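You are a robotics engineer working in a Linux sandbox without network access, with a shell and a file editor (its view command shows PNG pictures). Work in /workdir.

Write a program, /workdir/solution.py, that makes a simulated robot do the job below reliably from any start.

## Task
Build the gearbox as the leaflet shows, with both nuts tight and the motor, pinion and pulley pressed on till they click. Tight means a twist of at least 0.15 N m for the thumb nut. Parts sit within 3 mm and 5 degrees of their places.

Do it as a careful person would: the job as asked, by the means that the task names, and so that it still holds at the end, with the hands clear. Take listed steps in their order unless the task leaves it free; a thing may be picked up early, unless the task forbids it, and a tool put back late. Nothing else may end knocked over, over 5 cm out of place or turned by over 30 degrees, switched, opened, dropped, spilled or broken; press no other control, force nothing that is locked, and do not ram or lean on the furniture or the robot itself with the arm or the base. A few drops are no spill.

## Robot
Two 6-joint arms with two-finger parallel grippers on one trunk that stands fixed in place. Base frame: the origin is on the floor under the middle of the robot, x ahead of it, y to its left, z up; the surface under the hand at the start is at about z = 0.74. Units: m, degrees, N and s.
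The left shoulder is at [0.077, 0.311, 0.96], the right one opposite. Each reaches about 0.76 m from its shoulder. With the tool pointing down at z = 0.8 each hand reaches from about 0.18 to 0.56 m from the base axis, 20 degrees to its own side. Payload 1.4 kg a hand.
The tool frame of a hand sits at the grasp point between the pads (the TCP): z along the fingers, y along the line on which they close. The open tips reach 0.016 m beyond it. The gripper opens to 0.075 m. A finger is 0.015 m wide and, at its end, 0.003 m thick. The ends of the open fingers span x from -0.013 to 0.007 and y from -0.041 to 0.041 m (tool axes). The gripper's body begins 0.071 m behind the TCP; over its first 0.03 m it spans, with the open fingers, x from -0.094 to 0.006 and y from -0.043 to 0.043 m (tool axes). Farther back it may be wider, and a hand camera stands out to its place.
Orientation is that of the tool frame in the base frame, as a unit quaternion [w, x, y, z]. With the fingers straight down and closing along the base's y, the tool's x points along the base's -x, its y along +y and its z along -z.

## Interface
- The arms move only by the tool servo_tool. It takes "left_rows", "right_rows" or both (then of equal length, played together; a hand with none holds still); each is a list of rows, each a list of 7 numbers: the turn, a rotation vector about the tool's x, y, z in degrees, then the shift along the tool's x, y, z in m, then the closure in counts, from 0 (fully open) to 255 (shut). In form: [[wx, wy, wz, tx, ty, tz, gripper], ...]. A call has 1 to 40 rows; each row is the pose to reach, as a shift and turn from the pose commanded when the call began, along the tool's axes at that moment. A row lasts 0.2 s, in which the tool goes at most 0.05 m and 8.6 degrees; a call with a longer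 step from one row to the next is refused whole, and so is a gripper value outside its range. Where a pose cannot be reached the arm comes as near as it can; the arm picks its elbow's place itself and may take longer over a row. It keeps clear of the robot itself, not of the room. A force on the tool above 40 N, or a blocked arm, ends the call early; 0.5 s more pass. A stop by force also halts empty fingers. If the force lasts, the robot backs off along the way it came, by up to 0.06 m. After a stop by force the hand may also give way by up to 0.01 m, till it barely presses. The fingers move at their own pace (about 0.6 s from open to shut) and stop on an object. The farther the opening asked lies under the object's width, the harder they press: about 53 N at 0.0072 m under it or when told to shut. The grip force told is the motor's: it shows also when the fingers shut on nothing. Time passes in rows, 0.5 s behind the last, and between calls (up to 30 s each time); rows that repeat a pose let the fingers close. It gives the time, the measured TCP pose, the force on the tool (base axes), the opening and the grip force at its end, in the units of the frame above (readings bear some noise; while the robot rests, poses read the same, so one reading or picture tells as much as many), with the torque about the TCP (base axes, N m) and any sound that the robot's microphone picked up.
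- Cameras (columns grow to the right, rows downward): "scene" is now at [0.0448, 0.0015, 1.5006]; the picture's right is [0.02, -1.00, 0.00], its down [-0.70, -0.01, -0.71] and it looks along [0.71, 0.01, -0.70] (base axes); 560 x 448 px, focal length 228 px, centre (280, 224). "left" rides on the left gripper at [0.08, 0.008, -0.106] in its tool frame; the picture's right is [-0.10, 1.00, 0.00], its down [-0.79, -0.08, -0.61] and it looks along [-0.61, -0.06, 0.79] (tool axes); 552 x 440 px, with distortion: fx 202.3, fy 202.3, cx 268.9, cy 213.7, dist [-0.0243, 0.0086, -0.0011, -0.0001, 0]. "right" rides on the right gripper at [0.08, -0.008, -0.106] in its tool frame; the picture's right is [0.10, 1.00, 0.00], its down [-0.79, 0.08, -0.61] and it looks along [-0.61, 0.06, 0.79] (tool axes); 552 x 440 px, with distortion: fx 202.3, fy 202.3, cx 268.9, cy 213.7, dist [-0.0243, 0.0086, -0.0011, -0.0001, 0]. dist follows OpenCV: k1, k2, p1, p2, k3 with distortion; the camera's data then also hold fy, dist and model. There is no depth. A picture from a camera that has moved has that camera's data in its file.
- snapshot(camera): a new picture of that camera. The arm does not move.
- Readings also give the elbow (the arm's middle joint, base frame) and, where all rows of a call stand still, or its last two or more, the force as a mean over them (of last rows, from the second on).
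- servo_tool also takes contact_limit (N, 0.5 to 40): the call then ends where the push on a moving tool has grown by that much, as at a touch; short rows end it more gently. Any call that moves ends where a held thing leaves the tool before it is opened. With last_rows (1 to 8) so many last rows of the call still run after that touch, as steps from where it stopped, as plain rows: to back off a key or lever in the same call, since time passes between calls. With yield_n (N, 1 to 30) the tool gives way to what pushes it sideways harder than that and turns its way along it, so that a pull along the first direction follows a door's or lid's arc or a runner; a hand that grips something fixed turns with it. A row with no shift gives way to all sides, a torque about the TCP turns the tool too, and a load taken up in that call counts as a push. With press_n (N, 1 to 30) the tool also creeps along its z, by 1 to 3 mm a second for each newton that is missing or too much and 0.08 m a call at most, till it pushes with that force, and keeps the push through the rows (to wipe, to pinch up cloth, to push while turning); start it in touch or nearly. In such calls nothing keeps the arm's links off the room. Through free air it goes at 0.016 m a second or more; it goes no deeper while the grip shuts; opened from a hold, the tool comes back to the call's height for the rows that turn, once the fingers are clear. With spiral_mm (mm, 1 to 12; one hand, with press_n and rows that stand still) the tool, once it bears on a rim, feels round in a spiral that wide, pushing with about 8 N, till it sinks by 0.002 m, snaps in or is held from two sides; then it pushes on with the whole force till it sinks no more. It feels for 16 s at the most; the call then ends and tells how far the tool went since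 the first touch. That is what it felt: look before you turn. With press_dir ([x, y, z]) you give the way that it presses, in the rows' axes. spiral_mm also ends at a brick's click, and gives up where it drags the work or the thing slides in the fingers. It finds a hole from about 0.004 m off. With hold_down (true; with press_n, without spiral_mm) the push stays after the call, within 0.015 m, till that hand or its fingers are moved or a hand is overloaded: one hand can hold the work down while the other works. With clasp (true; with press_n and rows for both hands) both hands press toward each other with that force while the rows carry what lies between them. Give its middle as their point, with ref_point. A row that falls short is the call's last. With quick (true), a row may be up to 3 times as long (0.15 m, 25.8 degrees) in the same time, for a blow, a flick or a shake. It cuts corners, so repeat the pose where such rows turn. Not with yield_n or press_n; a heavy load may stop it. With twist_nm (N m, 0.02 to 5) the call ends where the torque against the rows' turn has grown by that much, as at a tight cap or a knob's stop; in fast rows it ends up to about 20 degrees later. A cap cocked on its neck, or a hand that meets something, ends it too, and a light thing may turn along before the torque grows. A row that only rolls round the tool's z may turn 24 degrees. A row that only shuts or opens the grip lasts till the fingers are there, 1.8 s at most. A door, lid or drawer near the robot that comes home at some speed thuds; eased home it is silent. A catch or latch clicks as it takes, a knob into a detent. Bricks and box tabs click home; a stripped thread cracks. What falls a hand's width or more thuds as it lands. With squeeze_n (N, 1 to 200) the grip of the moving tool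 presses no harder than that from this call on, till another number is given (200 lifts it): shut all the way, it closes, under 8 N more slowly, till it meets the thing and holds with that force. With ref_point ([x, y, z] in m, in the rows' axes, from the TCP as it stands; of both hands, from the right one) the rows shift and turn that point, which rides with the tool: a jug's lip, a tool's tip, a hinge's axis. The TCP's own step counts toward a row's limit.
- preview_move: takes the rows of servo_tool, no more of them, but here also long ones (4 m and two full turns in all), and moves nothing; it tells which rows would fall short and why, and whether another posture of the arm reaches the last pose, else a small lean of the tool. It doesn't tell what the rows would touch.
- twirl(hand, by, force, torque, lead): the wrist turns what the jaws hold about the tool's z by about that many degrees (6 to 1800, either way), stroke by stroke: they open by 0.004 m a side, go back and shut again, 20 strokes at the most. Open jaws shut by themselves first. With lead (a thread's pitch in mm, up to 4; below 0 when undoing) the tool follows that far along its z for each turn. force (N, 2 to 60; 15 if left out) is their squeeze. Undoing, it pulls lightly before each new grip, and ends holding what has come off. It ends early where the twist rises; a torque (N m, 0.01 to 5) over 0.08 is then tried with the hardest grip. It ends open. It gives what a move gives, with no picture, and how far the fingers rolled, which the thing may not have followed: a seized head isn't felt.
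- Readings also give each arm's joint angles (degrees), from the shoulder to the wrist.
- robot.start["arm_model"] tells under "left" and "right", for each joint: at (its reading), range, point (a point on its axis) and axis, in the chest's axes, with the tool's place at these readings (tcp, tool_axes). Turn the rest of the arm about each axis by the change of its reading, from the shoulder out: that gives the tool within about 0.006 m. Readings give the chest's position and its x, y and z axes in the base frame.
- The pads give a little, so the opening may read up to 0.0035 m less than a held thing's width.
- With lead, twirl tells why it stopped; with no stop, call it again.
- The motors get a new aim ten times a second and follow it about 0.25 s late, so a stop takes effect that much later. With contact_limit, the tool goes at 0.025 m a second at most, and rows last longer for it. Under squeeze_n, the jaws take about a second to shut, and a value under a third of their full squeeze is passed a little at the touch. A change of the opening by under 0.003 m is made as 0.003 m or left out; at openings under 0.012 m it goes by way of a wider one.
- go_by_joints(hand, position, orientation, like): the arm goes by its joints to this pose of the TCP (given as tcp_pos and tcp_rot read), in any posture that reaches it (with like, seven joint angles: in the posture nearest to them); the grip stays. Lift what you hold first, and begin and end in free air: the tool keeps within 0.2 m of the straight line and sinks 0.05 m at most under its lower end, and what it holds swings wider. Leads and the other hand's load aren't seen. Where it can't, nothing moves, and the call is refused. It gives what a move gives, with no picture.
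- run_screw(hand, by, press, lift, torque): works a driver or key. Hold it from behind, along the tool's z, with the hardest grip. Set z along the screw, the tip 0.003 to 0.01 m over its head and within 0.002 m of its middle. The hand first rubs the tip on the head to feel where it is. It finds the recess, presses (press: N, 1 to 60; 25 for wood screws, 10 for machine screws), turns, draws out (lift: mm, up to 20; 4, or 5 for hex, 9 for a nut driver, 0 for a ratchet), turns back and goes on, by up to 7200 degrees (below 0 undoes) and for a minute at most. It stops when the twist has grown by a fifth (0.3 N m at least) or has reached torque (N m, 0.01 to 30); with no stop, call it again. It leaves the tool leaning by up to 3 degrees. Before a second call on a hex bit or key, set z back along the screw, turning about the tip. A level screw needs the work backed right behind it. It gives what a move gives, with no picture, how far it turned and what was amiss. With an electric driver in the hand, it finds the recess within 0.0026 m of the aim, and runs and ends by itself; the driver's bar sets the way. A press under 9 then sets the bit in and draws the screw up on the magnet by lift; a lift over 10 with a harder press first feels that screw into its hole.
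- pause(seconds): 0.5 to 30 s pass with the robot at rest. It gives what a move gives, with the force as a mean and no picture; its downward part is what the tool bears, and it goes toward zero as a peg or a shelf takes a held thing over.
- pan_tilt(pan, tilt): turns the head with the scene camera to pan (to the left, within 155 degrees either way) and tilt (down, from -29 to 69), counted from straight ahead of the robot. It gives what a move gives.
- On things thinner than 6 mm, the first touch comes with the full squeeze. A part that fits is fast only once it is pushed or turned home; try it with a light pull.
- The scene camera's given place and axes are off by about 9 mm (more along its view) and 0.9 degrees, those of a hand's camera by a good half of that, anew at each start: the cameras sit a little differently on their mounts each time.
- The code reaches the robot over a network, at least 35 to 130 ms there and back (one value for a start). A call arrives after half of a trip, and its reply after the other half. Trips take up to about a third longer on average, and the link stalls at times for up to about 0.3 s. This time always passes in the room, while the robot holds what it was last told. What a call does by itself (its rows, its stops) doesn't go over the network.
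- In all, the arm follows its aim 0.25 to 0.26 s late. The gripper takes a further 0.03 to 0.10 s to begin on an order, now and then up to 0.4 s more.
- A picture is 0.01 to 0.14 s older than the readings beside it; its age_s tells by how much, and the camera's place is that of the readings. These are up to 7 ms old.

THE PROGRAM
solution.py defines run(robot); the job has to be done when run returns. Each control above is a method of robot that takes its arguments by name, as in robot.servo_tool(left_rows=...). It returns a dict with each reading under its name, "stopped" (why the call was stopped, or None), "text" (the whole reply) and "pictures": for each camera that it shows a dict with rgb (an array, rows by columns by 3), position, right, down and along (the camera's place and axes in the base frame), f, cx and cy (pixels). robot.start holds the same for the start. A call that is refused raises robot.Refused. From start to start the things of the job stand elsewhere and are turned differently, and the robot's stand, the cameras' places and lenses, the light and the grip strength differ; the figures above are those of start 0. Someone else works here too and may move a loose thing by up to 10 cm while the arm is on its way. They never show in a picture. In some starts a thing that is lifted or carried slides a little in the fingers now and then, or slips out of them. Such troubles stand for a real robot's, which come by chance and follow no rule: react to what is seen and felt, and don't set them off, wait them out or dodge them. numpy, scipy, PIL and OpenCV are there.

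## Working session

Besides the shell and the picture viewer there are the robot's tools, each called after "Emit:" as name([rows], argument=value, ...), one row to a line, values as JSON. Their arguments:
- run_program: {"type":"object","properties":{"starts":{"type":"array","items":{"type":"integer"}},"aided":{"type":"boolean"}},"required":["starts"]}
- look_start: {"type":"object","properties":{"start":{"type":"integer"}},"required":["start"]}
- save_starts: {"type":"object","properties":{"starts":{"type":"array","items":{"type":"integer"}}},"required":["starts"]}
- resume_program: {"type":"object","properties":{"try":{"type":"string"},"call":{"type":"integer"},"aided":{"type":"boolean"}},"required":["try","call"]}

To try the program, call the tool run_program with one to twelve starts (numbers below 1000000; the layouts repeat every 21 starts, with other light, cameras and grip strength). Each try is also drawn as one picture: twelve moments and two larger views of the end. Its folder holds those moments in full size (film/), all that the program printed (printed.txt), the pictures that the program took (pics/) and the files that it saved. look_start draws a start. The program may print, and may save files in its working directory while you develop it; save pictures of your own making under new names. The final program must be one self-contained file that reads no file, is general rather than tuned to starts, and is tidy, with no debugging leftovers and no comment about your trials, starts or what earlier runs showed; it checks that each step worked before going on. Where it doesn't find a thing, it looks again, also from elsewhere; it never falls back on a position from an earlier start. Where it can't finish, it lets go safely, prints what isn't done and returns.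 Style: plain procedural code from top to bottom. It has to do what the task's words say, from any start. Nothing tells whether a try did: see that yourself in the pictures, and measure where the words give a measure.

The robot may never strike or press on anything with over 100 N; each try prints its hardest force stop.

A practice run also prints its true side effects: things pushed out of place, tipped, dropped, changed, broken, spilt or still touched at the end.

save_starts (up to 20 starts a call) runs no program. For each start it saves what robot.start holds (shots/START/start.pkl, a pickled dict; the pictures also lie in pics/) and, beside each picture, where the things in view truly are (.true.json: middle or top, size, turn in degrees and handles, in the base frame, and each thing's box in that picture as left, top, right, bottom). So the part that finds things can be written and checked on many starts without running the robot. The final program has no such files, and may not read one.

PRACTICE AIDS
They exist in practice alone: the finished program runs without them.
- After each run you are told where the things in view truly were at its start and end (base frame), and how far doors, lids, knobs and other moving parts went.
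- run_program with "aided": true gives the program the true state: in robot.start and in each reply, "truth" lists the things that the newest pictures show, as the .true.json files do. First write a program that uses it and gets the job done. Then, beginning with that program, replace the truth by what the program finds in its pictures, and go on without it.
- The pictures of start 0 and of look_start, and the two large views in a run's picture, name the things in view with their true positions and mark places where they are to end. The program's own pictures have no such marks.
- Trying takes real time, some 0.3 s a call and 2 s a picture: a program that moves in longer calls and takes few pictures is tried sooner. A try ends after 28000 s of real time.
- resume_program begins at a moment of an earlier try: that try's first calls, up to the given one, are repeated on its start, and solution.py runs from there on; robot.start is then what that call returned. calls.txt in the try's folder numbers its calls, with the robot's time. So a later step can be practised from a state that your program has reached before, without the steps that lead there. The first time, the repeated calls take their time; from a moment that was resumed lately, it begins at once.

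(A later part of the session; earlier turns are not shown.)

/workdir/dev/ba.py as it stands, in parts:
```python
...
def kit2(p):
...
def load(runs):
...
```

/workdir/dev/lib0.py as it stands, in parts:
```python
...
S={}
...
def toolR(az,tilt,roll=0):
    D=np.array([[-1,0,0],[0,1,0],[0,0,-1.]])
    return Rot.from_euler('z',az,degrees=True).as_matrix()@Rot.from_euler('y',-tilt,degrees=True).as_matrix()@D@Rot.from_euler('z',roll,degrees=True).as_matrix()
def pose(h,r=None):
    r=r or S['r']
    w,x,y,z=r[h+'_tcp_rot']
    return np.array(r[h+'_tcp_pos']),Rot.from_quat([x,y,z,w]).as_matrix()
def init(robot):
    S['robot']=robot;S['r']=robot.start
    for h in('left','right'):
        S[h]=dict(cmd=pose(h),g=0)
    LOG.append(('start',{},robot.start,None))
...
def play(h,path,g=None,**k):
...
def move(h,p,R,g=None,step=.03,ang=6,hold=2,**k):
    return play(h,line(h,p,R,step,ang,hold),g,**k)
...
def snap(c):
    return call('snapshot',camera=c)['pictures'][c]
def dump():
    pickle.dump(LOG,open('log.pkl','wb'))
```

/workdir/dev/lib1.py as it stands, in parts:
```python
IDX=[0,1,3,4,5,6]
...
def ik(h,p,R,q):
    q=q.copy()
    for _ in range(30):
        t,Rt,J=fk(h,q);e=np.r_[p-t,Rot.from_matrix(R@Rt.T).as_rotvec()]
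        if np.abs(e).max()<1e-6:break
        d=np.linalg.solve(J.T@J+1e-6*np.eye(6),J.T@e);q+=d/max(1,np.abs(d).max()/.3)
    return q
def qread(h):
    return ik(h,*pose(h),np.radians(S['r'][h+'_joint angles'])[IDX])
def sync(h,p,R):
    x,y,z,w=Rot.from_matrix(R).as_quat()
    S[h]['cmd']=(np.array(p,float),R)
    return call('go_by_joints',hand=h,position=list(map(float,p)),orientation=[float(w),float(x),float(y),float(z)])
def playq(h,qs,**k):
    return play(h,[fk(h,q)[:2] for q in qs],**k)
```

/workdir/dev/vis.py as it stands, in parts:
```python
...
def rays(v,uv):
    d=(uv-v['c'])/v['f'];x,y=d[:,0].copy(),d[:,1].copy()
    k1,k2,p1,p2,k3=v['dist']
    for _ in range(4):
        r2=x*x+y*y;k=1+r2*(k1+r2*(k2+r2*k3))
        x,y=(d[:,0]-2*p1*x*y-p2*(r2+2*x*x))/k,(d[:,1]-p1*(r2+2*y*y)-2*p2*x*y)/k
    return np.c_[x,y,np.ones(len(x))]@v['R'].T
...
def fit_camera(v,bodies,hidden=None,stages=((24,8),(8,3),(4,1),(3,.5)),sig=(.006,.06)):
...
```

```bash
cd /workdir/dev; cat > e4.py <<'EOF'
def run(robot):
    init(robot);t0=time.time()
    try:
        h='left'
        p0=np.array([.53,.08,.88]);R=toolR(-30,32)
        r=sync(h,p0,R)
        q0=ik(h,*S[h]['cmd'],qread(h))
        def show(tag):
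            q=np.radians(S['r'][h+'_joint angles'])[IDX]
            print(tag,'q',np.round(np.degrees(q-q0),1),'qc',np.round(np.degrees(ik(h,*S[h]['cmd'],q0)-q0),2),'p',np.round((pose(h)[0]-p0)*1000,1))
        u=np.array([np.cos(np.radians(-30)),np.sin(np.radians(-30)),0]);w=np.array([-u[1],u[0],0]);z=np.array([0,0,1.])
        d=u+w
        for a in list(np.arange(0,7,1.))+list(np.arange(5,-7,-1.)):
            play(h,[(p0+a*d*.001,R)]);show('A %4.1f'%a)
        rng=np.random.default_rng(0)
        for k in range(4):
            e=rng.uniform(-.01,.01,3)
            play(h,[(p0+e,R),(p0+z*.03,R),(p0+z*.03,R),(p0+z*.02,R),(p0+z*.01,R),(p0,R)]);show('Rep')
        for rep,n in((1,16),(2,8)):
          for k in range(4):
            qs=[q0+np.radians(rng.uniform(-1,1,6))]*2
            A=np.radians([.7,1.4,-1.4,1.2,.7,.6])
            playq(h,qs+[q0+A*(1.3-1.1*i/n)*(-1)**i for i in range(n) for _ in range(rep)]+[q0]);show('D%d'%rep)
        print('real',time.time()-t0,S['r']['clock'])
        move(h,[.47,.10,.88],toolR(0,35))
        for g in(0,128,255):
            move(h,*S[h]['cmd'],g=g,hold=2);snap(h)
        sync('right',[.44,-.1,.92],toolR(45,35))
        for g in(255,128,0):
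            move('right',*S['right']['cmd'],g=g,hold=2);snap('right')
        move('right',[.47,-.0,.93],toolR(90,35));snap('right');snap('left')
        move(h,*S[h]['cmd'],g=0,hold=2);snap('right');snap('left')
        move(h,[.47,.12,.88],toolR(-50,35));snap('right');snap('left')
        move(h,[.47,.12,.88],toolR(-90,35));snap('right');snap('left')
        print('real',time.time()-t0,S['r']['clock'])
    finally:
        dump()
EOF
cat lib0.py lib1.py e4.py > ../solution.py
```

```text
(no output)
```

Emit:
run_program(starts=[1,2,3])

```text
start 1: the program ran to its end; ended at 85 s after 58 calls; force stops 0; side effects: none; picture: runs/006_start1/film.png
truly, at the start (base frame, m): white double gear middle [0.547, 0.27, 0.772], turned -90.0 degrees; yellow double gear middle [0.629, 0.27, 0.772], turned -90.0 degrees; blue double gear middle [0.465, 0.27, 0.772], turned -90.0 degrees; red output gear middle [0.465, -0.22, 0.79], turned -90.0 degrees; long spacer middle [0.575, 0.19, 0.774], turned -90.0 degrees; short spacer middle [0.635, 0.19, 0.77], turned -90.0 degrees; pillar sleeve middle [0.575, -0.145, 0.785], turned -90.0 degrees; pillar sleeve middle [0.635, -0.145, 0.785], turned -90.0 degrees; bridge bar middle [0.65, 0.027, 0.777], turned -90.0 degrees; gearbox motor middle [0.455, 0.19, 0.782], turned -90.0 degrees; pinion gear middle [0.515, 0.19, 0.778], turned -90.0 degrees; thumb nut middle [0.455, -0.145, 0.772], turned -90.0 degrees; thumb nut middle [0.515, -0.145, 0.772], turned -90.0 degrees; output pulley middle [0.56, -0.22, 0.771], turned -90.0 degrees
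truly, at the end (base frame, m): white double gear middle [0.547, 0.27, 0.772], turned -90.0 degrees; yellow double gear middle [0.629, 0.27, 0.772], turned -90.0 degrees; blue double gear middle [0.465, 0.27, 0.772], turned -90.0 degrees; red output gear middle [0.465, -0.22, 0.79], turned -90.0 degrees; long spacer middle [0.575, 0.19, 0.774], turned -90.0 degrees; short spacer middle [0.635, 0.19, 0.77], turned -90.0 degrees; pillar sleeve middle [0.575, -0.145, 0.785], turned -90.0 degrees; pillar sleeve middle [0.635, -0.145, 0.785], turned -90.0 degrees; bridge bar middle [0.65, 0.027, 0.777], turned -90.0 degrees; gearbox motor middle [0.455, 0.19, 0.782], turned -90.0 degrees; pinion gear middle [0.515, 0.19, 0.778], turned -90.0 degrees; thumb nut middle [0.455, -0.145, 0.772], turned -90.0 degrees; thumb nut middle [0.515, -0.145, 0.772], turned -90.0 degrees; output pulley middle [0.56, -0.22, 0.771], turned -90.0 degrees; gearbox plate middle [0.545, 0.028, 0.797], turned -90.0 degrees; gearbox board middle [0.55, 0.025, 0.759], turned -90.0 degrees
.28] p [ 2.  -0.2  2.8]
A  4.0 q [-0.3  0.3 -0.8  0.  -0.  -0.3] qc [-0.44  1.03 -1.73  0.72 -0.23 -0.37] p [4.1 0.4 2.1]
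A  5.0 q [-0.4  0.5 -1.1  0.1 -0.  -0.3] qc [-0.54  1.29 -2.17  0.9  -0.29 -0.46] p [5.  1.1 2.4]
A  6.0 q [-0.4  0.7 -1.6  0.4 -0.  -0.3] qc [-0.65  1.55 -2.61  1.09 -0.34 -0.55] p [6.2 0.8 3. ]
A  5.0 q [-0.4  0.7 -1.6  0.4 -0.  -0.3] qc [-0.54  1.29 -2.17  0.9  -0.29 -0.46] p [6.1 0.7 3.1]
A  4.0 q [-0.4  0.7 -1.6  0.4 -0.  -0.3] qc [-0.44  1.03 -1.73  0.72 -0.23 -0.37] p [6.1 0.5 3.1]
A  3.0 q [-0.4  0.7 -1.6  0.4 -0.  -0.3] qc [-0.33  0.77 -1.29  0.54 -0.17 -0.28] p [6.  0.3 3.2]
A  2.0 q [-0.3  0.7 -1.2  0.4 -0.  -0.3] qc [-0.22  0.51 -0.86  0.36 -0.12 -0.19] p [4.1 0.6 0.9]
A  1.0 q [-0.2  0.7 -0.7  0.4 -0.  -0.3] qc [-0.11  0.26 -0.43  0.18 -0.06 -0.09] p [ 1.6  0.8 -2. ]
A  0.0 q [-0.1  0.7 -0.7  0.4 -0.  -0.3] qc [0. 0. 0. 0. 0. 0.] p [ 1.2  0.5 -2.2]
A -1.0 q [-0.1  0.7 -0.2  0.4 -0.  -0.2] qc [ 0.11 -0.25  0.42 -0.17  0.06  0.09] p [-1.   1.  -4.6]
A -2.0 q [ 0.   0.5  0.2  0.1 -0.  -0.1] qc [ 0.22 -0.51  0.84 -0.35  0.12  0.19] p [-2.1  0.8 -5.9]
A -3.0 q [ 0.   0.2  1.  -0.2 -0.   0. ] qc [ 0.33 -0.76  1.26 -0.52  0.18  0.28] p [-4.3  1.5 -6.8]
A -4.0 q [ 0.1 -0.   1.3 -0.3 -0.   0.1] qc [ 0.44 -1.01  1.68 -0.69  0.24  0.38] p [-5.5  1.1 -6.6]
A -5.0 q [ 0.3 -0.2  1.5 -0.4  0.1  0.2] qc [ 0.56 -1.25  2.09 -0.86  0.29  0.47] p [-6.7 -0.2 -6. ]
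A -6.0 q [ 0.3 -0.6  2.1 -0.6  0.1  0.3] qc [ 0.67 -1.5   2.49 -1.02  0.35  0.57] p [-8.1  0.  -5.9]
Rep q [ 0.1 -0.3 -0.2  0.2 -0.   0.2] qc [0. 0. 0. 0. 0. 0.] p [ 0.3 -1.6  4.3]
Rep q [ 0.  -0.7 -0.5  0.4 -0.   0.1] qc [0. 0. 0. 0. 0. 0.] p [ 1.2 -1.3  7.9]
Rep q [ 0.  -0.6 -0.3  0.4 -0.   0. ] qc [0. 0. 0. 0. 0. 0.] p [ 0.6 -0.6  7.2]
Rep q [-0.2 -0.3 -0.4  0.4 -0.1 -0.1] qc [0. 0. 0. 0. 0. 0.] p [1.1 0.7 4.8]
D1 q [-0.1  0.3 -0.1  0.1 -0.  -0.1] qc [0. 0. 0. 0. 0. 0.] p [-0.3  1.1 -2.3]
D1 q [ 0.   0.4 -0.2  0.2 -0.  -0.1] qc [0. 0. 0. 0. 0. 0.] p [-0.9 -0.4 -3.1]
D1 q [0.  0.5 0.  0.1 0.1 0.1] qc [0. 0. 0. 0. 0. 0.] p [-1.1  0.6 -4.1]
D1 q [ 0.   0.4 -0.1  0.1 -0.  -0.1] qc [0. 0. 0. 0. 0. 0.] p [-0.8 -0.6 -2.9]
D2 q [ 0.1 -0.   0.4 -0.4 -0.  -0.2] qc [0. 0. 0. 0. 0. 0.] p [-0.8 -0.6 -2. ]
D2 q [-0.1  0.3  0.  -0.1  0.1 -0.2] qc [0. 0. 0. 0. 0. 0.] p [ 0.1  0.5 -2.7]
D2 q [ 0.   0.1  0.1  0.  -0.  -0.2] qc [0. 0. 0. 0. 0. 0.] p [-1.2  0.  -1.3]
D2 q [ 0.   0.2  0.1 -0.1  0.2  0. ] qc [0. 0. 0. 0. 0. 0.] p [-0.4  0.4 -1.5]
real 110.2856388092041 61.0
real 170.18657851219177 85.1

start 2: the program ran to its end; ended at 85 s after 58 calls; force stops 0; side effects: none; picture: runs/006_start2/film.png
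truly, at the start (base frame, m): white double gear middle [0.547, 0.27, 0.772], turned -90.0 degrees; yellow double gear middle [0.629, 0.27, 0.772], turned -90.0 degrees; blue double gear middle [0.465, 0.27, 0.772], turned -90.0 degrees; red output gear middle [0.465, -0.22, 0.79], turned -90.0 degrees; long spacer middle [0.575, 0.19, 0.774], turned -90.0 degrees; short spacer middle [0.635, 0.19, 0.77], turned -90.0 degrees; pillar sleeve middle [0.575, -0.145, 0.785], turned -90.0 degrees; pillar sleeve middle [0.635, -0.145, 0.785], turned -90.0 degrees; bridge bar middle [0.65, 0.028, 0.777], turned -90.0 degrees; gearbox motor middle [0.455, 0.19, 0.782], turned -90.0 degrees; pinion gear middle [0.515, 0.19, 0.778], turned -90.0 degrees; thumb nut middle [0.455, -0.145, 0.772], turned -90.0 degrees; thumb nut middle [0.515, -0.145, 0.772], turned -90.0 degrees; output pulley middle [0.56, -0.22, 0.771], turned -90.0 degrees
truly, at the end (base frame, m): white double gear middle [0.547, 0.27, 0.772], turned -90.0 degrees; yellow double gear middle [0.629, 0.27, 0.772], turned -90.0 degrees; blue double gear middle [0.465, 0.27, 0.772], turned -90.0 degrees; red output gear middle [0.465, -0.22, 0.79], turned -90.0 degrees; long spacer middle [0.575, 0.19, 0.774], turned -90.0 degrees; short spacer middle [0.635, 0.19, 0.77], turned -90.0 degrees; pillar sleeve middle [0.575, -0.145, 0.785], turned -90.0 degrees; pillar sleeve middle [0.635, -0.145, 0.785], turned -90.0 degrees; bridge bar middle [0.65, 0.028, 0.777], turned -90.0 degrees; gearbox motor middle [0.455, 0.19, 0.782], turned -90.0 degrees; pinion gear middle [0.515, 0.19, 0.778], turned -90.0 degrees; thumb nut middle [0.455, -0.145, 0.772], turned -90.0 degrees; thumb nut middle [0.515, -0.145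, 0.772], turned -90.0 degrees; output pulley middle [0.56, -0.22, 0.771], turned -90.0 degrees; gearbox plate middle [0.545, 0.028, 0.797], turned -90.0 degrees; gearbox board middle [0.55, 0.025, 0.759], turned -90.0 degrees
 0.54 -0.17 -0.28] p [ 2.5 -0.6  3.6]
A  4.0 q [-0.2  0.3 -1.2  0.7 -0.  -0.3] qc [-0.44  1.03 -1.73  0.72 -0.23 -0.37] p [3.5 1.1 3.7]
A  5.0 q [-0.2  0.6 -1.7  0.8  0.1 -0.3] qc [-0.54  1.29 -2.17  0.9  -0.29 -0.46] p [5.1 0.5 3.7]
A  6.0 q [-0.3  0.9 -2.1  0.9 -0.  -0.3] qc [-0.65  1.55 -2.61  1.09 -0.34 -0.55] p [6.7 1.  2.9]
A  5.0 q [-0.3  0.9 -2.   0.8 -0.  -0.3] qc [-0.54  1.29 -2.17  0.9  -0.29 -0.46] p [6.6 0.9 3. ]
A  4.0 q [-0.2  0.8 -1.9  0.8  0.1 -0.3] qc [-0.44  1.03 -1.73  0.72 -0.23 -0.37] p [6.2 0.5 3.1]
A  3.0 q [-0.2  0.8 -1.9  0.8  0.1 -0.3] qc [-0.33  0.77 -1.29  0.54 -0.17 -0.28] p [5.8 0.3 3.3]
A  2.0 q [-0.1  0.8 -1.6  0.7  0.1 -0.2] qc [-0.22  0.51 -0.86  0.36 -0.12 -0.19] p [4.3 0.2 1.4]
A  1.0 q [-0.1  0.8 -1.2  0.7  0.1 -0.2] qc [-0.11  0.25 -0.43  0.18 -0.06 -0.09] p [ 2.5  0.6 -0.9]
A  0.0 q [-0.   0.7 -0.7  0.6  0.1 -0.2] qc [0. 0. 0. 0. 0. 0.] p [ 0.2  1.  -3. ]
A -1.0 q [-0.   0.7 -0.3  0.5  0.1 -0.1] qc [ 0.11 -0.25  0.42 -0.17  0.06  0.09] p [-1.   0.8 -4.8]
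A -2.0 q [0.2 0.5 0.1 0.4 0.1 0. ] qc [ 0.22 -0.51  0.84 -0.35  0.12  0.19] p [-2.8  0.5 -5.5]
A -3.0 q [0.3 0.3 0.4 0.3 0.1 0.1] qc [ 0.33 -0.76  1.26 -0.52  0.18  0.28] p [-4.3  0.2 -5.6]
A -4.0 q [0.4 0.1 0.9 0.1 0.1 0.2] qc [ 0.44 -1.01  1.68 -0.69  0.23  0.38] p [-5.9  0.1 -6.4]
A -5.0 q [ 0.4 -0.1  1.3  0.   0.1  0.2] qc [ 0.56 -1.25  2.09 -0.86  0.29  0.47] p [-7.1 -0.1 -6.1]
A -6.0 q [ 0.5 -0.4  1.6 -0.1  0.2  0.3] qc [ 0.67 -1.5   2.49 -1.02  0.35  0.57] p [-8.3 -0.4 -5.4]
Rep q [ 0.2 -0.4 -0.6  0.5  0.1  0.2] qc [0. 0. 0. 0. 0. 0.] p [ 1.3 -1.3  7. ]
Rep q [ 0.2 -0.9 -0.4  0.5  0.1  0.2] qc [0. 0. 0. 0. 0. 0.] p [ 0.2 -1.4  9.6]
Rep q [-0.1 -0.5 -0.6  0.5  0.1 -0.1] qc [0. 0. 0. 0. 0. 0.] p [2.  0.6 7.4]
Rep q [-0.  -0.2 -0.5  0.5 -0.   0. ] qc [0. 0. 0. 0. 0. 0.] p [0.7 0.6 3.9]
D1 q [ 0.1  0.1  0.1  0.  -0.1  0. ] qc [0. 0. 0. 0. 0. 0.] p [-0.8 -0.2 -1. ]
D1 q [ 0.1 -0.  -0.1  0.2 -0.1 -0.1] qc [0. 0. 0. 0. 0. 0.] p [-0.8 -0.2  0. ]
D1 q [-0.   0.3 -0.   0.  -0.1  0. ] qc [0. 0. 0. 0. 0. 0.] p [-0.2  0.  -2.5]
D1 q [ 0.1  0.3 -0.  -0.1 -0.   0.1] qc [0. 0. 0. 0. 0. 0.] p [-0.3 -0.4 -2. ]
D2 q [ 0.2  0.3 -0.2  0.1 -0.  -0.1] qc [0. 0. 0. 0. 0. 0.] p [-0.8 -1.4 -1.3]
D2 q [ 0.1  0.2 -0.1  0.1 -0.1  0. ] qc [0. 0. 0. 0. 0. 0.] p [-0.7 -0.4 -1.2]
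D2 q [-0.   0.1 -0.  -0.2 -0.   0.1] qc [0. 0. 0. 0. 0. 0.] p [ 0.1  0.3 -0.9]
D2 q [ 0.1  0.2  0.5 -0.2 -0.  -0.1] qc [0. 0. 0. 0. 0. 0.] p [-2.1  0.9 -4.2]
real 109.95011186599731 60.8
real 169.78380966186523 84.8

start 3: the program ran to its end; ended at 82 s after 58 calls; force stops 0; side effects: none; picture: runs/006_start3/film.png
truly, at the start (base frame, m): white double gear middle [0.547, 0.27, 0.772], turned -90.0 degrees; yellow double gear middle [0.629, 0.27, 0.772], turned -90.0 degrees; blue double gear middle [0.465, 0.27, 0.772], turned -90.0 degrees; red output gear middle [0.465, -0.22, 0.79], turned -90.0 degrees; long spacer middle [0.575, 0.19, 0.774], turned -90.0 degrees; short spacer middle [0.635, 0.19, 0.77], turned -90.0 degrees; pillar sleeve middle [0.575, -0.145, 0.785], turned -90.0 degrees; pillar sleeve middle [0.635, -0.145, 0.785], turned -90.0 degrees; bridge bar middle [0.65, 0.028, 0.777], turned -90.0 degrees; gearbox motor middle [0.455, 0.19, 0.782], turned -90.0 degrees; pinion gear middle [0.515, 0.19, 0.778], turned -90.0 degrees; thumb nut middle [0.455, -0.145, 0.772], turned -90.0 degrees; thumb nut middle [0.515, -0.145, 0.772], turned -90.0 degrees; output pulley middle [0.56, -0.22, 0.771], turned -90.0 degrees
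truly, at the end (base frame, m): white double gear middle [0.547, 0.27, 0.772], turned -90.0 degrees; yellow double gear middle [0.629, 0.27, 0.772], turned -90.0 degrees; blue double gear middle [0.465, 0.27, 0.772], turned -90.0 degrees; red output gear middle [0.465, -0.22, 0.79], turned -90.0 degrees; long spacer middle [0.575, 0.19, 0.774], turned -90.0 degrees; short spacer middle [0.635, 0.19, 0.77], turned -90.0 degrees; pillar sleeve middle [0.575, -0.145, 0.785], turned -90.0 degrees; pillar sleeve middle [0.635, -0.145, 0.785], turned -90.0 degrees; bridge bar middle [0.65, 0.028, 0.777], turned -90.0 degrees; gearbox motor middle [0.455, 0.19, 0.782], turned -90.0 degrees; pinion gear middle [0.515, 0.19, 0.778], turned -90.0 degrees; thumb nut middle [0.455, -0.145, 0.772], turned -90.0 degrees; thumb nut middle [0.515, -0.145, 0.772], turned -90.0 degrees; output pulley middle [0.56, -0.22, 0.771], turned -90.0 degrees; gearbox plate middle [0.545, 0.028, 0.797], turned -90.0 degrees; gearbox board middle [0.55, 0.025, 0.759], turned -90.0 degrees
28] p [3.  0.4 3.5]
A  4.0 q [-0.2  0.3 -0.8  0.1 -0.  -0.1] qc [-0.44  1.03 -1.73  0.72 -0.23 -0.37] p [4.  0.2 2.4]
A  5.0 q [-0.3  0.4 -1.   0.2 -0.  -0.2] qc [-0.54  1.29 -2.17  0.9  -0.29 -0.46] p [5.2 1.6 2.8]
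A  6.0 q [-0.4  0.6 -1.5  0.3 -0.  -0.2] qc [-0.65  1.55 -2.61  1.09 -0.34 -0.55] p [6.3 1.7 3.3]
A  5.0 q [-0.4  0.6 -1.5  0.3 -0.  -0.2] qc [-0.54  1.29 -2.17  0.9  -0.29 -0.46] p [6.3 1.6 3.4]
A  4.0 q [-0.3  0.6 -1.5  0.3 -0.  -0.1] qc [-0.44  1.03 -1.73  0.72 -0.23 -0.37] p [6.  0.8 3.4]
A  3.0 q [-0.3  0.5 -1.5  0.3 -0.  -0.1] qc [-0.33  0.77 -1.29  0.54 -0.17 -0.28] p [5.9 0.6 3.5]
A  2.0 q [-0.2  0.6 -1.2  0.3 -0.  -0.1] qc [-0.22  0.51 -0.86  0.36 -0.12 -0.19] p [4.8 0.5 2.3]
A  1.0 q [-0.1  0.5 -0.9  0.3 -0.  -0.1] qc [-0.11  0.26 -0.43  0.18 -0.06 -0.09] p [2.9 0.6 0.4]
A  0.0 q [-0.1  0.5 -0.4  0.2 -0.  -0.1] qc [0. 0. 0. 0. 0. 0.] p [ 0.6  1.1 -2.5]
A -1.0 q [-0.1  0.5  0.2  0.1 -0.   0. ] qc [ 0.11 -0.25  0.42 -0.17  0.06  0.09] p [-1.3  1.7 -5. ]
A -2.0 q [-0.   0.4  0.4  0.1 -0.   0. ] qc [ 0.22 -0.51  0.84 -0.35  0.12  0.19] p [-2.4  2.2 -5.4]
A -3.0 q [ 0.1  0.2  0.9 -0.2 -0.   0.1] qc [ 0.33 -0.76  1.26 -0.52  0.18  0.28] p [-4.1  1.3 -6. ]
A -4.0 q [ 0.3 -0.   1.3 -0.4  0.1  0.2] qc [ 0.44 -1.01  1.68 -0.69  0.23  0.38] p [-5.4  0.2 -6. ]
A -5.0 q [ 0.3 -0.2  1.7 -0.6  0.1  0.3] qc [ 0.56 -1.25  2.09 -0.86  0.29  0.47] p [-6.8  0.2 -6.9]
A -6.0 q [ 0.5 -0.4  2.  -0.6  0.1  0.4] qc [ 0.67 -1.5   2.49 -1.02  0.35  0.57] p [-8.3 -1.1 -6.4]
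Rep q [ 0.2 -0.3 -0.6  0.3 -0.   0.4] qc [0. 0. 0. 0. 0. 0.] p [ 0.9 -2.3  5.6]
Rep q [ 0.2 -0.7 -0.5  0.3 -0.   0.3] qc [0. 0. 0. 0. 0. 0.] p [ 1.4 -1.8  8.5]
Rep q [-0.  -0.6 -0.3  0.2 -0.   0.1] qc [0. 0. 0. 0. 0. 0.] p [ 1.4 -0.3  7.5]
Rep q [-0.1 -0.2 -0.4  0.2 -0.1 -0.1] qc [0. 0. 0. 0. 0. 0.] p [1.5 0.8 3.8]
D1 q [-0.   0.3 -0.2  0.1  0.1  0.1] qc [0. 0. 0. 0. 0. 0.] p [-0.1  0.3 -1.8]
D1 q [-0.   0.5 -0.2 -0.  -0.   0. ] qc [0. 0. 0. 0. 0. 0.] p [ 0.2  0.2 -3. ]
D1 q [-0.   0.2  0.   0.1 -0.   0.1] qc [0. 0. 0. 0. 0. 0.] p [-0.5  0.3 -1.3]
D1 q [-0.   0.2 -0.1 -0.1 -0.   0. ] qc [0. 0. 0. 0. 0. 0.] p [ 0.8  0.2 -0.5]
D2 q [ 0.1  0.3  0.1 -0.2  0.2  0.1] qc [0. 0. 0. 0. 0. 0.] p [ 0.2  0.2 -2.4]
D2 q [ 0.1  0.2  0.  -0.1  0.2  0. ] qc [0. 0. 0. 0. 0. 0.] p [ 0.2 -0.3 -1.4]
D2 q [ 0.1  0.3 -0.2 -0.   0.2 -0.2] qc [0. 0. 0. 0. 0. 0.] p [ 0.2  0.  -1.5]
D2 q [ 0.2  0.3  0.   0.2  0.3 -0.1] qc [0. 0. 0. 0. 0. 0.] p [-1.4  0.  -2.7]
real 107.67326879501343 59.4
real 165.26771759986877 82.2
```

```bash
cd /workdir/runs; ls; cat 006*/printed.txt; tail -n 14 007*/printed.txt
```

```text
002_start1
003_start1
004_start1
005_start1
006_start1
006_start2
006_start3
A  0.0 q [ 0.2 -0.7  0.2  0.  -0.  -0.3] qc [0. 0. 0. 0. 0. 0.] p [-0.9 -1.7  5. ]
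A  1.0 q [ 0.1 -0.5  0.1  0.  -0.  -0.3] qc [-0.11  0.26 -0.43  0.18 -0.06 -0.09] p [-0.6 -1.2  4.2]
A  2.0 q [ 0.  -0.3 -0.1  0.  -0.  -0.3] qc [-0.22  0.51 -0.86  0.36 -0.12 -0.19] p [ 1.  -0.9  3.5]
A  3.0 q [-0.1 -0.1 -0.3 -0.1 -0.  -0.3] qc [-0.33  0.77 -1.29  0.54 -0.17 -0.28] p [ 2.  -0.2  2.8]
A  4.0 q [-0.3  0.3 -0.8  0.  -0.  -0.3] qc [-0.44  1.03 -1.73  0.72 -0.23 -0.37] p [4.1 0.4 2.1]
A  5.0 q [-0.4  0.5 -1.1  0.1 -0.  -0.3] qc [-0.54  1.29 -2.17  0.9  -0.29 -0.46] p [5.  1.1 2.4]
A  6.0 q [-0.4  0.7 -1.6  0.4 -0.  -0.3] qc [-0.65  1.55 -2.61  1.09 -0.34 -0.55] p [6.2 0.8 3. ]
A  5.0 q [-0.4  0.7 -1.6  0.4 -0.  -0.3] qc [-0.54  1.29 -2.17  0.9  -0.29 -0.46] p [6.1 0.7 3.1]
A  4.0 q [-0.4  0.7 -1.6  0.4 -0.  -0.3] qc [-0.44  1.03 -1.73  0.72 -0.23 -0.37] p [6.1 0.5 3.1]
A  3.0 q [-0.4  0.7 -1.6  0.4 -0.  -0.3] qc [-0.33  0.77 -1.29  0.54 -0.17 -0.28] p [6.  0.3 3.2]
A  2.0 q [-0.3  0.7 -1.2  0.4 -0.  -0.3] qc [-0.22  0.51 -0.86  0.36 -0.12 -0.19] p [4.1 0.6 0.9]
A  1.0 q [-0.2  0.7 -0.7  0.4 -0.  -0.3] qc [-0.11  0.26 -0.43  0.18 -0.06 -0.09] p [ 1.6  0.8 -2. ]
A  0.0 q [-0.1  0.7 -0.7  0.4 -0.  -0.3] qc [0. 0. 0. 0. 0. 0.] p [ 1.2  0.5 -2.2]
A -1.0 q [-0.1  0.7 -0.2  0.4 -0.  -0.2] qc [ 0.11 -0.25  0.42 -0.17  0.06  0.09] p [-1.   1.  -4.6]
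A -2.0 q [ 0.   0.5  0.2  0.1 -0.  -0.1] qc [ 0.22 -0.51  0.84 -0.35  0.12  0.19] p [-2.1  0.8 -5.9]
A -3.0 q [ 0.   0.2  1.  -0.2 -0.   0. ] qc [ 0.33 -0.76  1.26 -0.52  0.18  0.28] p [-4.3  1.5 -6.8]
A -4.0 q [ 0.1 -0.   1.3 -0.3 -0.   0.1] qc [ 0.44 -1.01  1.68 -0.69  0.24  0.38] p [-5.5  1.1 -6.6]
A -5.0 q [ 0.3 -0.2  1.5 -0.4  0.1  0.2] qc [ 0.56 -1.25  2.09 -0.86  0.29  0.47] p [-6.7 -0.2 -6. ]
A -6.0 q [ 0.3 -0.6  2.1 -0.6  0.1  0.3] qc [ 0.67 -1.5   2.49 -1.02  0.35  0.57] p [-8.1  0.  -5.9]
Rep q [ 0.1 -0.3 -0.2  0.2 -0.   0.2] qc [0. 0. 0. 0. 0. 0.] p [ 0.3 -1.6  4.3]
Rep q [ 0.  -0.7 -0.5  0.4 -0.   0.1] qc [0. 0. 0. 0. 0. 0.] p [ 1.2 -1.3  7.9]
Rep q [ 0.  -0.6 -0.3  0.4 -0.   0. ] qc [0. 0. 0. 0. 0. 0.] p [ 0.6 -0.6  7.2]
Rep q [-0.2 -0.3 -0.4  0.4 -0.1 -0.1] qc [0. 0. 0. 0. 0. 0.] p [1.1 0.7 4.8]
D1 q [-0.1  0.3 -0.1  0.1 -0.  -0.1] qc [0. 0. 0. 0. 0. 0.] p [-0.3  1.1 -2.3]
D1 q [ 0.   0.4 -0.2  0.2 -0.  -0.1] qc [0. 0. 0. 0. 0. 0.] p [-0.9 -0.4 -3.1]
D1 q [0.  0.5 0.  0.1 0.1 0.1] qc [0. 0. 0. 0. 0. 0.] p [-1.1  0.6 -4.1]
D1 q [ 0.   0.4 -0.1  0.1 -0.  -0.1] qc [0. 0. 0. 0. 0. 0.] p [-0.8 -0.6 -2.9]
D2 q [ 0.1 -0.   0.4 -0.4 -0.  -0.2] qc [0. 0. 0. 0. 0. 0.] p [-0.8 -0.6 -2. ]
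D2 q [-0.1  0.3  0.  -0.1  0.1 -0.2] qc [0. 0. 0. 0. 0. 0.] p [ 0.1  0.5 -2.7]
D2 q [ 0.   0.1  0.1  0.  -0.  -0.2] qc [0. 0. 0. 0. 0. 0.] p [-1.2  0.  -1.3]
D2 q [ 0.   0.2  0.1 -0.1  0.2  0. ] qc [0. 0. 0. 0. 0. 0.] p [-0.4  0.4 -1.5]
real 110.2856388092041 61.0
real 170.18657851219177 85.1
A  0.0 q [ 0.3 -0.6  0.4  0.6  0.1 -0.2] qc [0. 0. 0. 0. 0. 0.] p [-3.9  0.1  2.8]
A  1.0 q [ 0.2 -0.3 -0.2  0.7  0.1 -0.2] qc [-0.11  0.25 -0.43  0.18 -0.06 -0.09] p [-1.7 -0.7  3.2]
A  2.0 q [ 0.1 -0.  -0.5  0.7  0.1 -0.3] qc [-0.22  0.51 -0.86  0.36 -0.12 -0.19] p [-0.4 -0.3  2.6]
A  3.0 q [-0.   0.2 -1.1  0.7  0.1 -0.3] qc [-0.33  0.77 -1.29  0.54 -0.17 -0.28] p [ 2.5 -0.6  3.6]
A  4.0 q [-0.2  0.3 -1.2  0.7 -0.  -0.3] qc [-0.44  1.03 -1.73  0.72 -0.23 -0.37] p [3.5 1.1 3.7]
A  5.0 q [-0.2  0.6 -1.7  0.8  0.1 -0.3] qc [-0.54  1.29 -2.17  0.9  -0.29 -0.46] p [5.1 0.5 3.7]
A  6.0 q [-0.3  0.9 -2.1  0.9 -0.  -0.3] qc [-0.65  1.55 -2.61  1.09 -0.34 -0.55] p [6.7 1.  2.9]
A  5.0 q [-0.3  0.9 -2.   0.8 -0.  -0.3] qc [-0.54  1.29 -2.17  0.9  -0.29 -0.46] p [6.6 0.9 3. ]
A  4.0 q [-0.2  0.8 -1.9  0.8  0.1 -0.3] qc [-0.44  1.03 -1.73  0.72 -0.23 -0.37] p [6.2 0.5 3.1]
A  3.0 q [-0.2  0.8 -1.9  0.8  0.1 -0.3] qc [-0.33  0.77 -1.29  0.54 -0.17 -0.28] p [5.8 0.3 3.3]
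A  2.0 q [-0.1  0.8 -1.6  0.7  0.1 -0.2] qc [-0.22  0.51 -0.86  0.36 -0.12 -0.19] p [4.3 0.2 1.4]
A  1.0 q [-0.1  0.8 -1.2  0.7  0.1 -0.2] qc [-0.11  0.25 -0.43  0.18 -0.06 -0.09] p [ 2.5  0.6 -0.9]
A  0.0 q [-0.   0.7 -0.7  0.6  0.1 -0.2] qc [0. 0. 0. 0. 0. 0.] p [ 0.2  1.  -3. ]
A -1.0 q [-0.   0.7 -0.3  0.5  0.1 -0.1] qc [ 0.11 -0.25  0.42 -0.17  0.06  0.09] p [-1.   0.8 -4.8]
A -2.0 q [0.2 0.5 0.1 0.4 0.1 0. ] qc [ 0.22 -0.51  0.84 -0.35  0.12  0.19] p [-2.8  0.5 -5.5]
A -3.0 q [0.3 0.3 0.4 0.3 0.1 0.1] qc [ 0.33 -0.76  1.26 -0.52  0.18  0.28] p [-4.3  0.2 -5.6]
A -4.0 q [0.4 0.1 0.9 0.1 0.1 0.2] qc [ 0.44 -1.01  1.68 -0.69  0.23  0.38] p [-5.9  0.1 -6.4]
A -5.0 q [ 0.4 -0.1  1.3  0.   0.1  0.2] qc [ 0.56 -1.25  2.09 -0.86  0.29  0.47] p [-7.1 -0.1 -6.1]
A -6.0 q [ 0.5 -0.4  1.6 -0.1  0.2  0.3] qc [ 0.67 -1.5   2.49 -1.02  0.35  0.57] p [-8.3 -0.4 -5.4]
Rep q [ 0.2 -0.4 -0.6  0.5  0.1  0.2] qc [0. 0. 0. 0. 0. 0.] p [ 1.3 -1.3  7. ]
Rep q [ 0.2 -0.9 -0.4  0.5  0.1  0.2] qc [0. 0. 0. 0. 0. 0.] p [ 0.2 -1.4  9.6]
Rep q [-0.1 -0.5 -0.6  0.5  0.1 -0.1] qc [0. 0. 0. 0. 0. 0.] p [2.  0.6 7.4]
Rep q [-0.  -0.2 -0.5  0.5 -0.   0. ] qc [0. 0. 0. 0. 0. 0.] p [0.7 0.6 3.9]
D1 q [ 0.1  0.1  0.1  0.  -0.1  0. ] qc [0. 0. 0. 0. 0. 0.] p [-0.8 -0.2 -1. ]
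D1 q [ 0.1 -0.  -0.1  0.2 -0.1 -0.1] qc [0. 0. 0. 0. 0. 0.] p [-0.8 -0.2  0. ]
D1 q [-0.   0.3 -0.   0.  -0.1  0. ] qc [0. 0. 0. 0. 0. 0.] p [-0.2  0.  -2.5]
D1 q [ 0.1  0.3 -0.  -0.1 -0.   0.1] qc [0. 0. 0. 0. 0. 0.] p [-0.3 -0.4 -2. ]
D2 q [ 0.2  0.3 -0.2  0.1 -0.  -0.1] qc [0. 0. 0. 0. 0. 0.] p [-0.8 -1.4 -1.3]
D2 q [ 0.1  0.2 -0.1  0.1 -0.1  0. ] qc [0. 0. 0. 0. 0. 0.] p [-0.7 -0.4 -1.2]
D2 q [-0.   0.1 -0.  -0.2 -0.   0.1] qc [0. 0. 0. 0. 0. 0.] p [ 0.1  0.3 -0.9]
D2 q [ 0.1  0.2  0.5 -0.2 -0.  -0.1] qc [0. 0. 0. 0. 0. 0.] p [-2.1  0.9 -4.2]
real 109.95011186599731 60.8
real 169.78380966186523 84.8
A  0.0 q [ 0.1 -0.7  0.3 -0.  -0.  -0.1] qc [0. 0. 0. 0. 0. 0.] p [-1.  -0.5  4.3]
A  1.0 q [ 0.1 -0.6  0.3 -0.  -0.  -0.1] qc [-0.11  0.26 -0.43  0.18 -0.06 -0.09] p [-0.8  0.1  3.8]
A  2.0 q [-0.  -0.3 -0.1 -0.  -0.  -0.1] qc [-0.22  0.51 -0.86  0.36 -0.12 -0.19] p [1.  0.4 3.2]
A  3.0 q [-0.1 -0.  -0.6  0.1 -0.  -0.1] qc [-0.33  0.77 -1.29  0.54 -0.17 -0.28] p [3.  0.4 3.5]
A  4.0 q [-0.2  0.3 -0.8  0.1 -0.  -0.1] qc [-0.44  1.03 -1.73  0.72 -0.23 -0.37] p [4.  0.2 2.4]
A  5.0 q [-0.3  0.4 -1.   0.2 -0.  -0.2] qc [-0.54  1.29 -2.17  0.9  -0.29 -0.46] p [5.2 1.6 2.8]
A  6.0 q [-0.4  0.6 -1.5  0.3 -0.  -0.2] qc [-0.65  1.55 -2.61  1.09 -0.34 -0.55] p [6.3 1.7 3.3]
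A  5.0 q [-0.4  0.6 -1.5  0.3 -0.  -0.2] qc [-0.54  1.29 -2.17  0.9  -0.29 -0.46] p [6.3 1.6 3.4]
A  4.0 q [-0.3  0.6 -1.5  0.3 -0.  -0.1] qc [-0.44  1.03 -1.73  0.72 -0.23 -0.37] p [6.  0.8 3.4]
A  3.0 q [-0.3  0.5 -1.5  0.3 -0.  -0.1] qc [-0.33  0.77 -1.29  0.54 -0.17 -0.28] p [5.9 0.6 3.5]
A  2.0 q [-0.2  0.6 -1.2  0.3 -0.  -0.1] qc [-0.22  0.51 -0.86  0.36 -0.12 -0.19] p [4.8 0.5 2.3]
A  1.0 q [-0.1  0.5 -0.9  0.3 -0.  -0.1] qc [-0.11  0.26 -0.43  0.18 -0.06 -0.09] p [2.9 0.6 0.4]
A  0.0 q [-0.1  0.5 -0.4  0.2 -0.  -0.1] qc [0. 0. 0. 0. 0. 0.] p [ 0.6  1.1 -2.5]
A -1.0 q [-0.1  0.5  0.2  0.1 -0.   0. ] qc [ 0.11 -0.25  0.42 -0.17  0.06  0.09] p [-1.3  1.7 -5. ]
A -2.0 q [-0.   0.4  0.4  0.1 -0.   0. ] qc [ 0.22 -0.51  0.84 -0.35  0.12  0.19] p [-2.4  2.2 -5.4]
A -3.0 q [ 0.1  0.2  0.9 -0.2 -0.   0.1] qc [ 0.33 -0.76  1.26 -0.52  0.18  0.28] p [-4.1  1.3 -6. ]
A -4.0 q [ 0.3 -0.   1.3 -0.4  0.1  0.2] qc [ 0.44 -1.01  1.68 -0.69  0.23  0.38] p [-5.4  0.2 -6. ]
A -5.0 q [ 0.3 -0.2  1.7 -0.6  0.1  0.3] qc [ 0.56 -1.25  2.09 -0.86  0.29  0.47] p [-6.8  0.2 -6.9]
A -6.0 q [ 0.5 -0.4  2.  -0.6  0.1  0.4] qc [ 0.67 -1.5   2.49 -1.02  0.35  0.57] p [-8.3 -1.1 -6.4]
Rep q [ 0.2 -0.3 -0.6  0.3 -0.   0.4] qc [0. 0. 0. 0. 0. 0.] p [ 0.9 -2.3  5.6]
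Rep q [ 0.2 -0.7 -0.5  0.3 -0.   0.3] qc [0. 0. 0. 0. 0. 0.] p [ 1.4 -1.8  8.5]
Rep q [-0.  -0.6 -0.3  0.2 -0.   0.1] qc [0. 0. 0. 0. 0. 0.] p [ 1.4 -0.3  7.5]
Rep q [-0.1 -0.2 -0.4  0.2 -0.1 -0.1] qc [0. 0. 0. 0. 0. 0.] p [1.5 0.8 3.8]
D1 q [-0.   0.3 -0.2  0.1  0.1  0.1] qc [0. 0. 0. 0. 0. 0.] p [-0.1  0.3 -1.8]
D1 q [-0.   0.5 -0.2 -0.  -0.   0. ] qc [0. 0. 0. 0. 0. 0.] p [ 0.2  0.2 -3. ]
D1 q [-0.   0.2  0.   0.1 -0.   0.1] qc [0. 0. 0. 0. 0. 0.] p [-0.5  0.3 -1.3]
D1 q [-0.   0.2 -0.1 -0.1 -0.   0. ] qc [0. 0. 0. 0. 0. 0.] p [ 0.8  0.2 -0.5]
D2 q [ 0.1  0.3  0.1 -0.2  0.2  0.1] qc [0. 0. 0. 0. 0. 0.] p [ 0.2  0.2 -2.4]
D2 q [ 0.1  0.2  0.  -0.1  0.2  0. ] qc [0. 0. 0. 0. 0. 0.] p [ 0.2 -0.3 -1.4]
D2 q [ 0.1  0.3 -0.2 -0.   0.2 -0.2] qc [0. 0. 0. 0. 0. 0.] p [ 0.2  0.  -1.5]
D2 q [ 0.2  0.3  0.   0.2  0.3 -0.1] qc [0. 0. 0. 0. 0. 0.] p [-1.4  0.  -2.7]
real 107.67326879501343 59.4
real 165.26771759986877 82.2tail: cannot open '007*/printed.txt' for reading: No such file or directory
```

```bash
cd /workdir/dev; cat > t5.py <<'EOF'
from ba import *
p,_=pickle.load(open('ba.pkl','rb'))
V=load(['006_start3']);B=kit2(p)
def pose(r,h):
    w,x,y,z=r[h+'_tcp_rot'];return np.array(r[h+'_tcp_pos']),Rot.from_quat([x,y,z,w]).as_matrix()
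for v in V:
    E=fit_camera(v,B,v['hid'],stages=((24,8),(16,5),(8,3),(4,1),(3,.5)));print(v['cam'][1],v['last']['left_finger_gap'],v['last']['right_finger_gap'],'%.2f'%np.mean(np.abs(E['r'])<.7),end='; ')
pickle.dump(V,open('v6.pkl','wb'))
def g(i,b,k):
    im=np.clip((V[i]['rgb']/255.)**.55*255,0,255).astype(np.uint8)
    im=Image.fromarray(im).crop(b).resize(((b[2]-b[0])*k,(b[3]-b[1])*k),Image.BICUBIC).rotate(180)
    return im
W=Image.new('RGB',(1700,1300))
W.paste(g(0,(120,180,450,350),3),(0,0));W.paste(g(2,(180,180,400,350),3),(1000,0))
W.paste(g(8,(150,120,400,320),3),(0,520));W.paste(g(12,(150,120,400,320),3),(800,520))
W.crop((0,0,1700,1130)).save('/tmp/a.png')
EOF
python3 t5.py
```

```text
left 0.075 0.075 0.67; left 0.037 0.075 0.67; left 0.0 0.075 0.67; right 0.0 0.0 0.70; right 0.0 0.037 0.73; right 0.0 0.075 0.68; right 0.0 0.075 0.76; left 0.0 0.075 0.66; right 0.075 0.075 0.77; left 0.075 0.075 0.66; right 0.075 0.075 0.77; left 0.075 0.075 0.70; right 0.075 0.075 0.77; left 0.075 0.075 0.82; 
```

View /tmp/a.png

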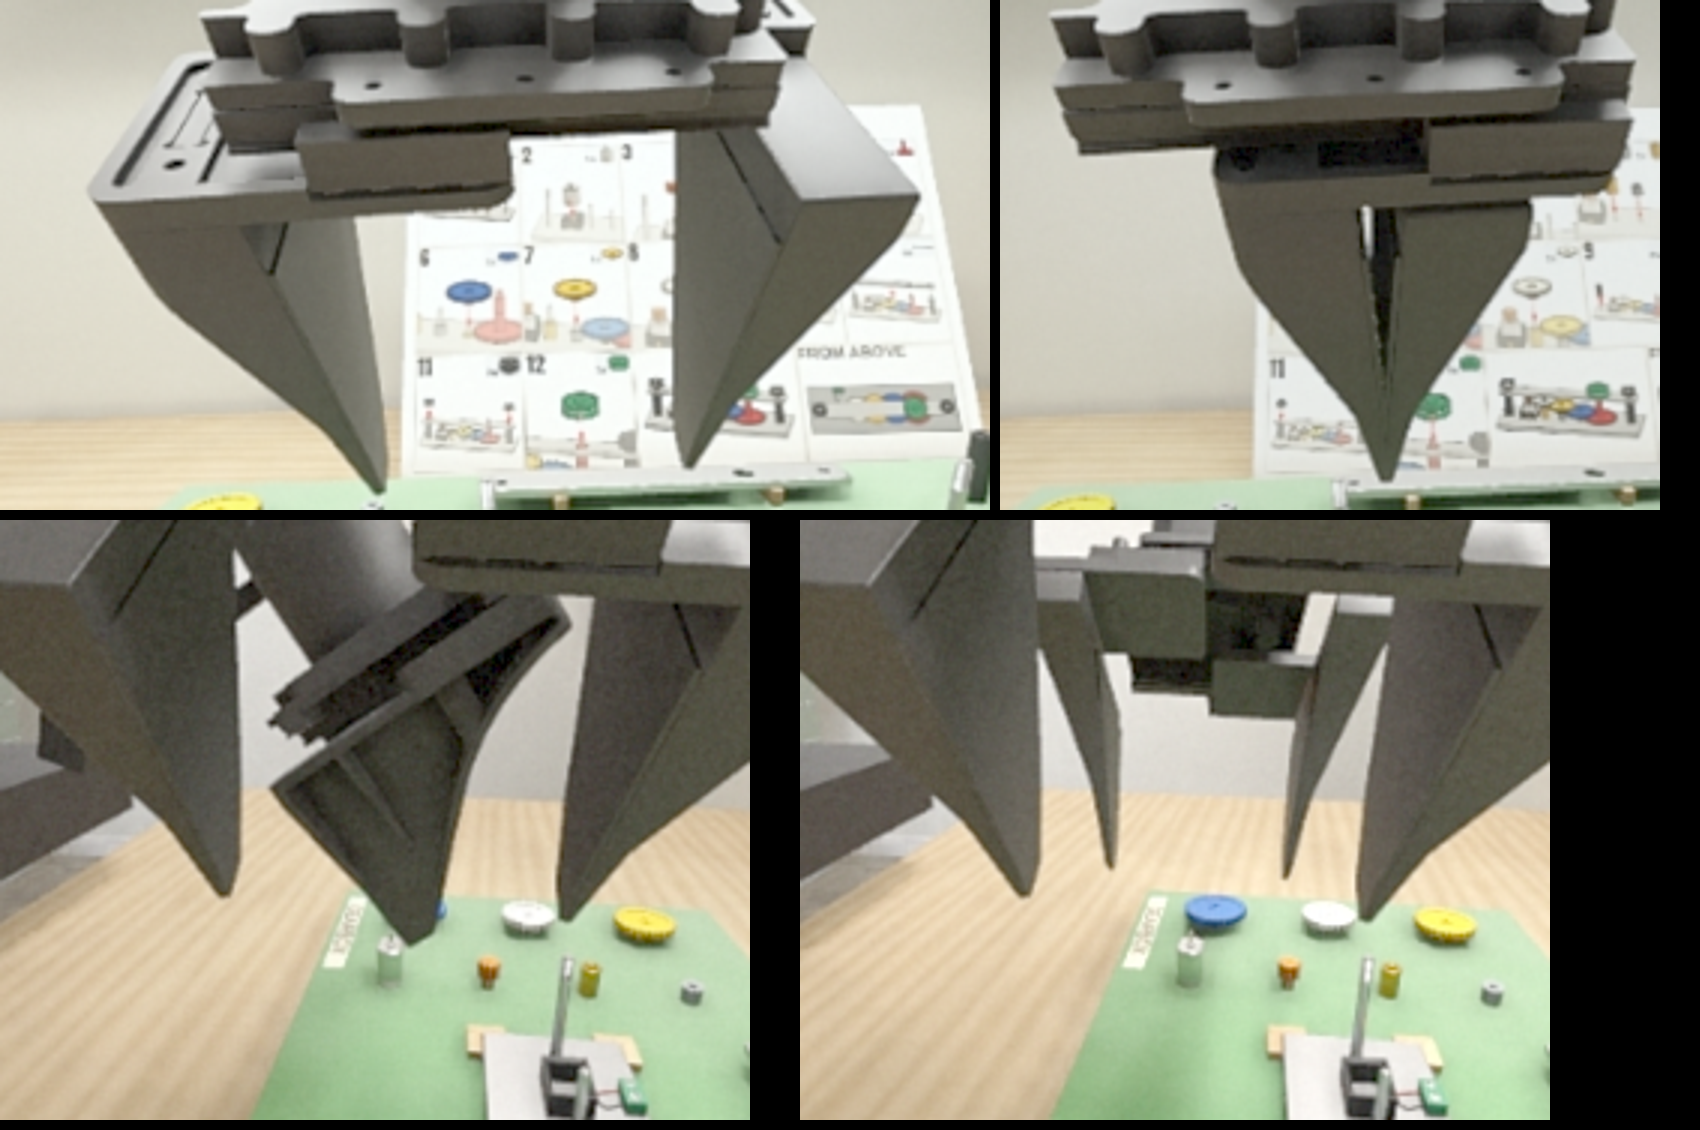

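```bash
cd /workdir/dev; cat > t6.py <<'EOF'
from ba import *
V=pickle.load(open('v6.pkl','rb'))
def mount(sgn):
    A=np.array([[-.10*sgn,1,0],[-.79,-.08*sgn,-.61],[-.61,-.06*sgn,.79]]).T
    u,_,vt=np.linalg.svd(A);return u@vt,np.array([.08,.008*sgn,-.106])
def pose(r,h):
    w,x,y,z=r[h+'_tcp_rot'];return np.array(r[h+'_tcp_pos']),Rot.from_quat([x,y,z,w]).as_matrix()
for h in('left','right'):
    Rs=[];ts=[]
    for v in V:
        if v['cam'][1]==h:
            p,R=pose(v['last'],h);Rs.append(R.T@v['read'][0]);ts.append(R.T@(v['read'][1]+O-p))
    print(h,np.round(Rot.from_matrix(Rs).mean().as_matrix().T,4).tolist(),np.mean(ts,0)*1000,np.std(ts,0)*1000)
Rm,tm=mount(1)
own={**V[0],'R':Rm,'t':tm}
def px(X,Y,x1,y1,ox,oy): return np.array([[x1-(X-ox)/3-.5,y1-(Y-oy)/3-.5]])
def tri(a,b,dy):
    da,db=rays(own,a)[0],rays(own,b)[0]
    s=np.linalg.lstsq(np.c_[da,-db],np.array([0,dy,0]),rcond=None)[0];return (tm+s[0]*da)*1000
print('tip +y',tri(px(378,494,450,350,0,0),px(1383,481,400,350,1000,0),.0375))
print('tip -y',tri(px(689,468,450,350,0,0),px(1388,481,400,350,1000,0),-.0375))
print('corner +y',tri(px(88,190,450,350,0,0),px(1214,160,400,350,1000,0),.0375))
print('knee +y',tri(px(155,292,450,350,0,0),px(1240,268,400,350,1000,0),.0375))
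print('knee2 +y',tri(px(322,430,450,350,0,0),px(1356,418,400,350,1000,0),.0375))
print('corner -y',tri(px(919,196,450,350,0,0),px(1531,204,400,350,1000,0),-.0375))
print('knee2 -y',tri(px(728,404,450,350,0,0),px(1412,415,400,350,1000,0),-.0375))
def back(vi,li,pts,axis,ox):
    Rt=V[li]['R']@Rm.T;pt=V[li]['t']-Rt@tm
    o=(V[vi]['t']-pt)@Rt
    for X,Y,val in pts:
        d=rays(V[vi],px(X,Y,400,320,ox,520))[0]@Rt
        print((X,Y),(o+d*(val*MM-o[axis])/d[axis])*1000)
back(8,9,[(410,945,-39),(437,928,-39),(443,875,-39),(465,745,-45),(568,622,-58),(273,788,-58),(40,755,-5),(45,705,-5),(85,768,-5)],1,0)
EOF
python3 t6.py
```

```text
left [[-0.0968, 0.9953, -0.0006], [-0.7877, -0.077, -0.6113], [-0.6085, -0.0588, 0.7914]] [  79.84    8.11 -106.09] [0.35 0.28 0.15]
right [[0.0974, 0.9952, -0.0003], [-0.7868, 0.0768, -0.6124], [-0.6094, 0.0599, 0.7906]] [  79.98   -8.16 -106.49] [0.22 0.14 0.18]
tip +y [ 3.73 40.12 22.25]
tip -y [  4.29 -36.06  21.79]
corner +y [  1.18  62.05 -59.81]
knee +y [  0.91  62.23 -41.35]
knee2 +y [ 4.24 45.46 -5.73]
corner -y [  3.93 -57.92 -52.74]
knee2 -y [  0.88 -41.85   1.16]
(410, 945) [  1.03 -39.    25.01]
(437, 928) [-10.97 -39.    24.68]
(443, 875) [-23.91 -39.     8.69]
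(465, 745) [-54.97 -45.   -26.71]
(568, 622) [-97.86 -58.   -42.03]
(273, 788) [  1.08 -58.   -50.68]
(40, 755) [  89.17   -5.   -112.32]
(45, 705) [  73.53   -5.   -125.63]
(85, 768) [ 77.25  -5.   -97.86]
```

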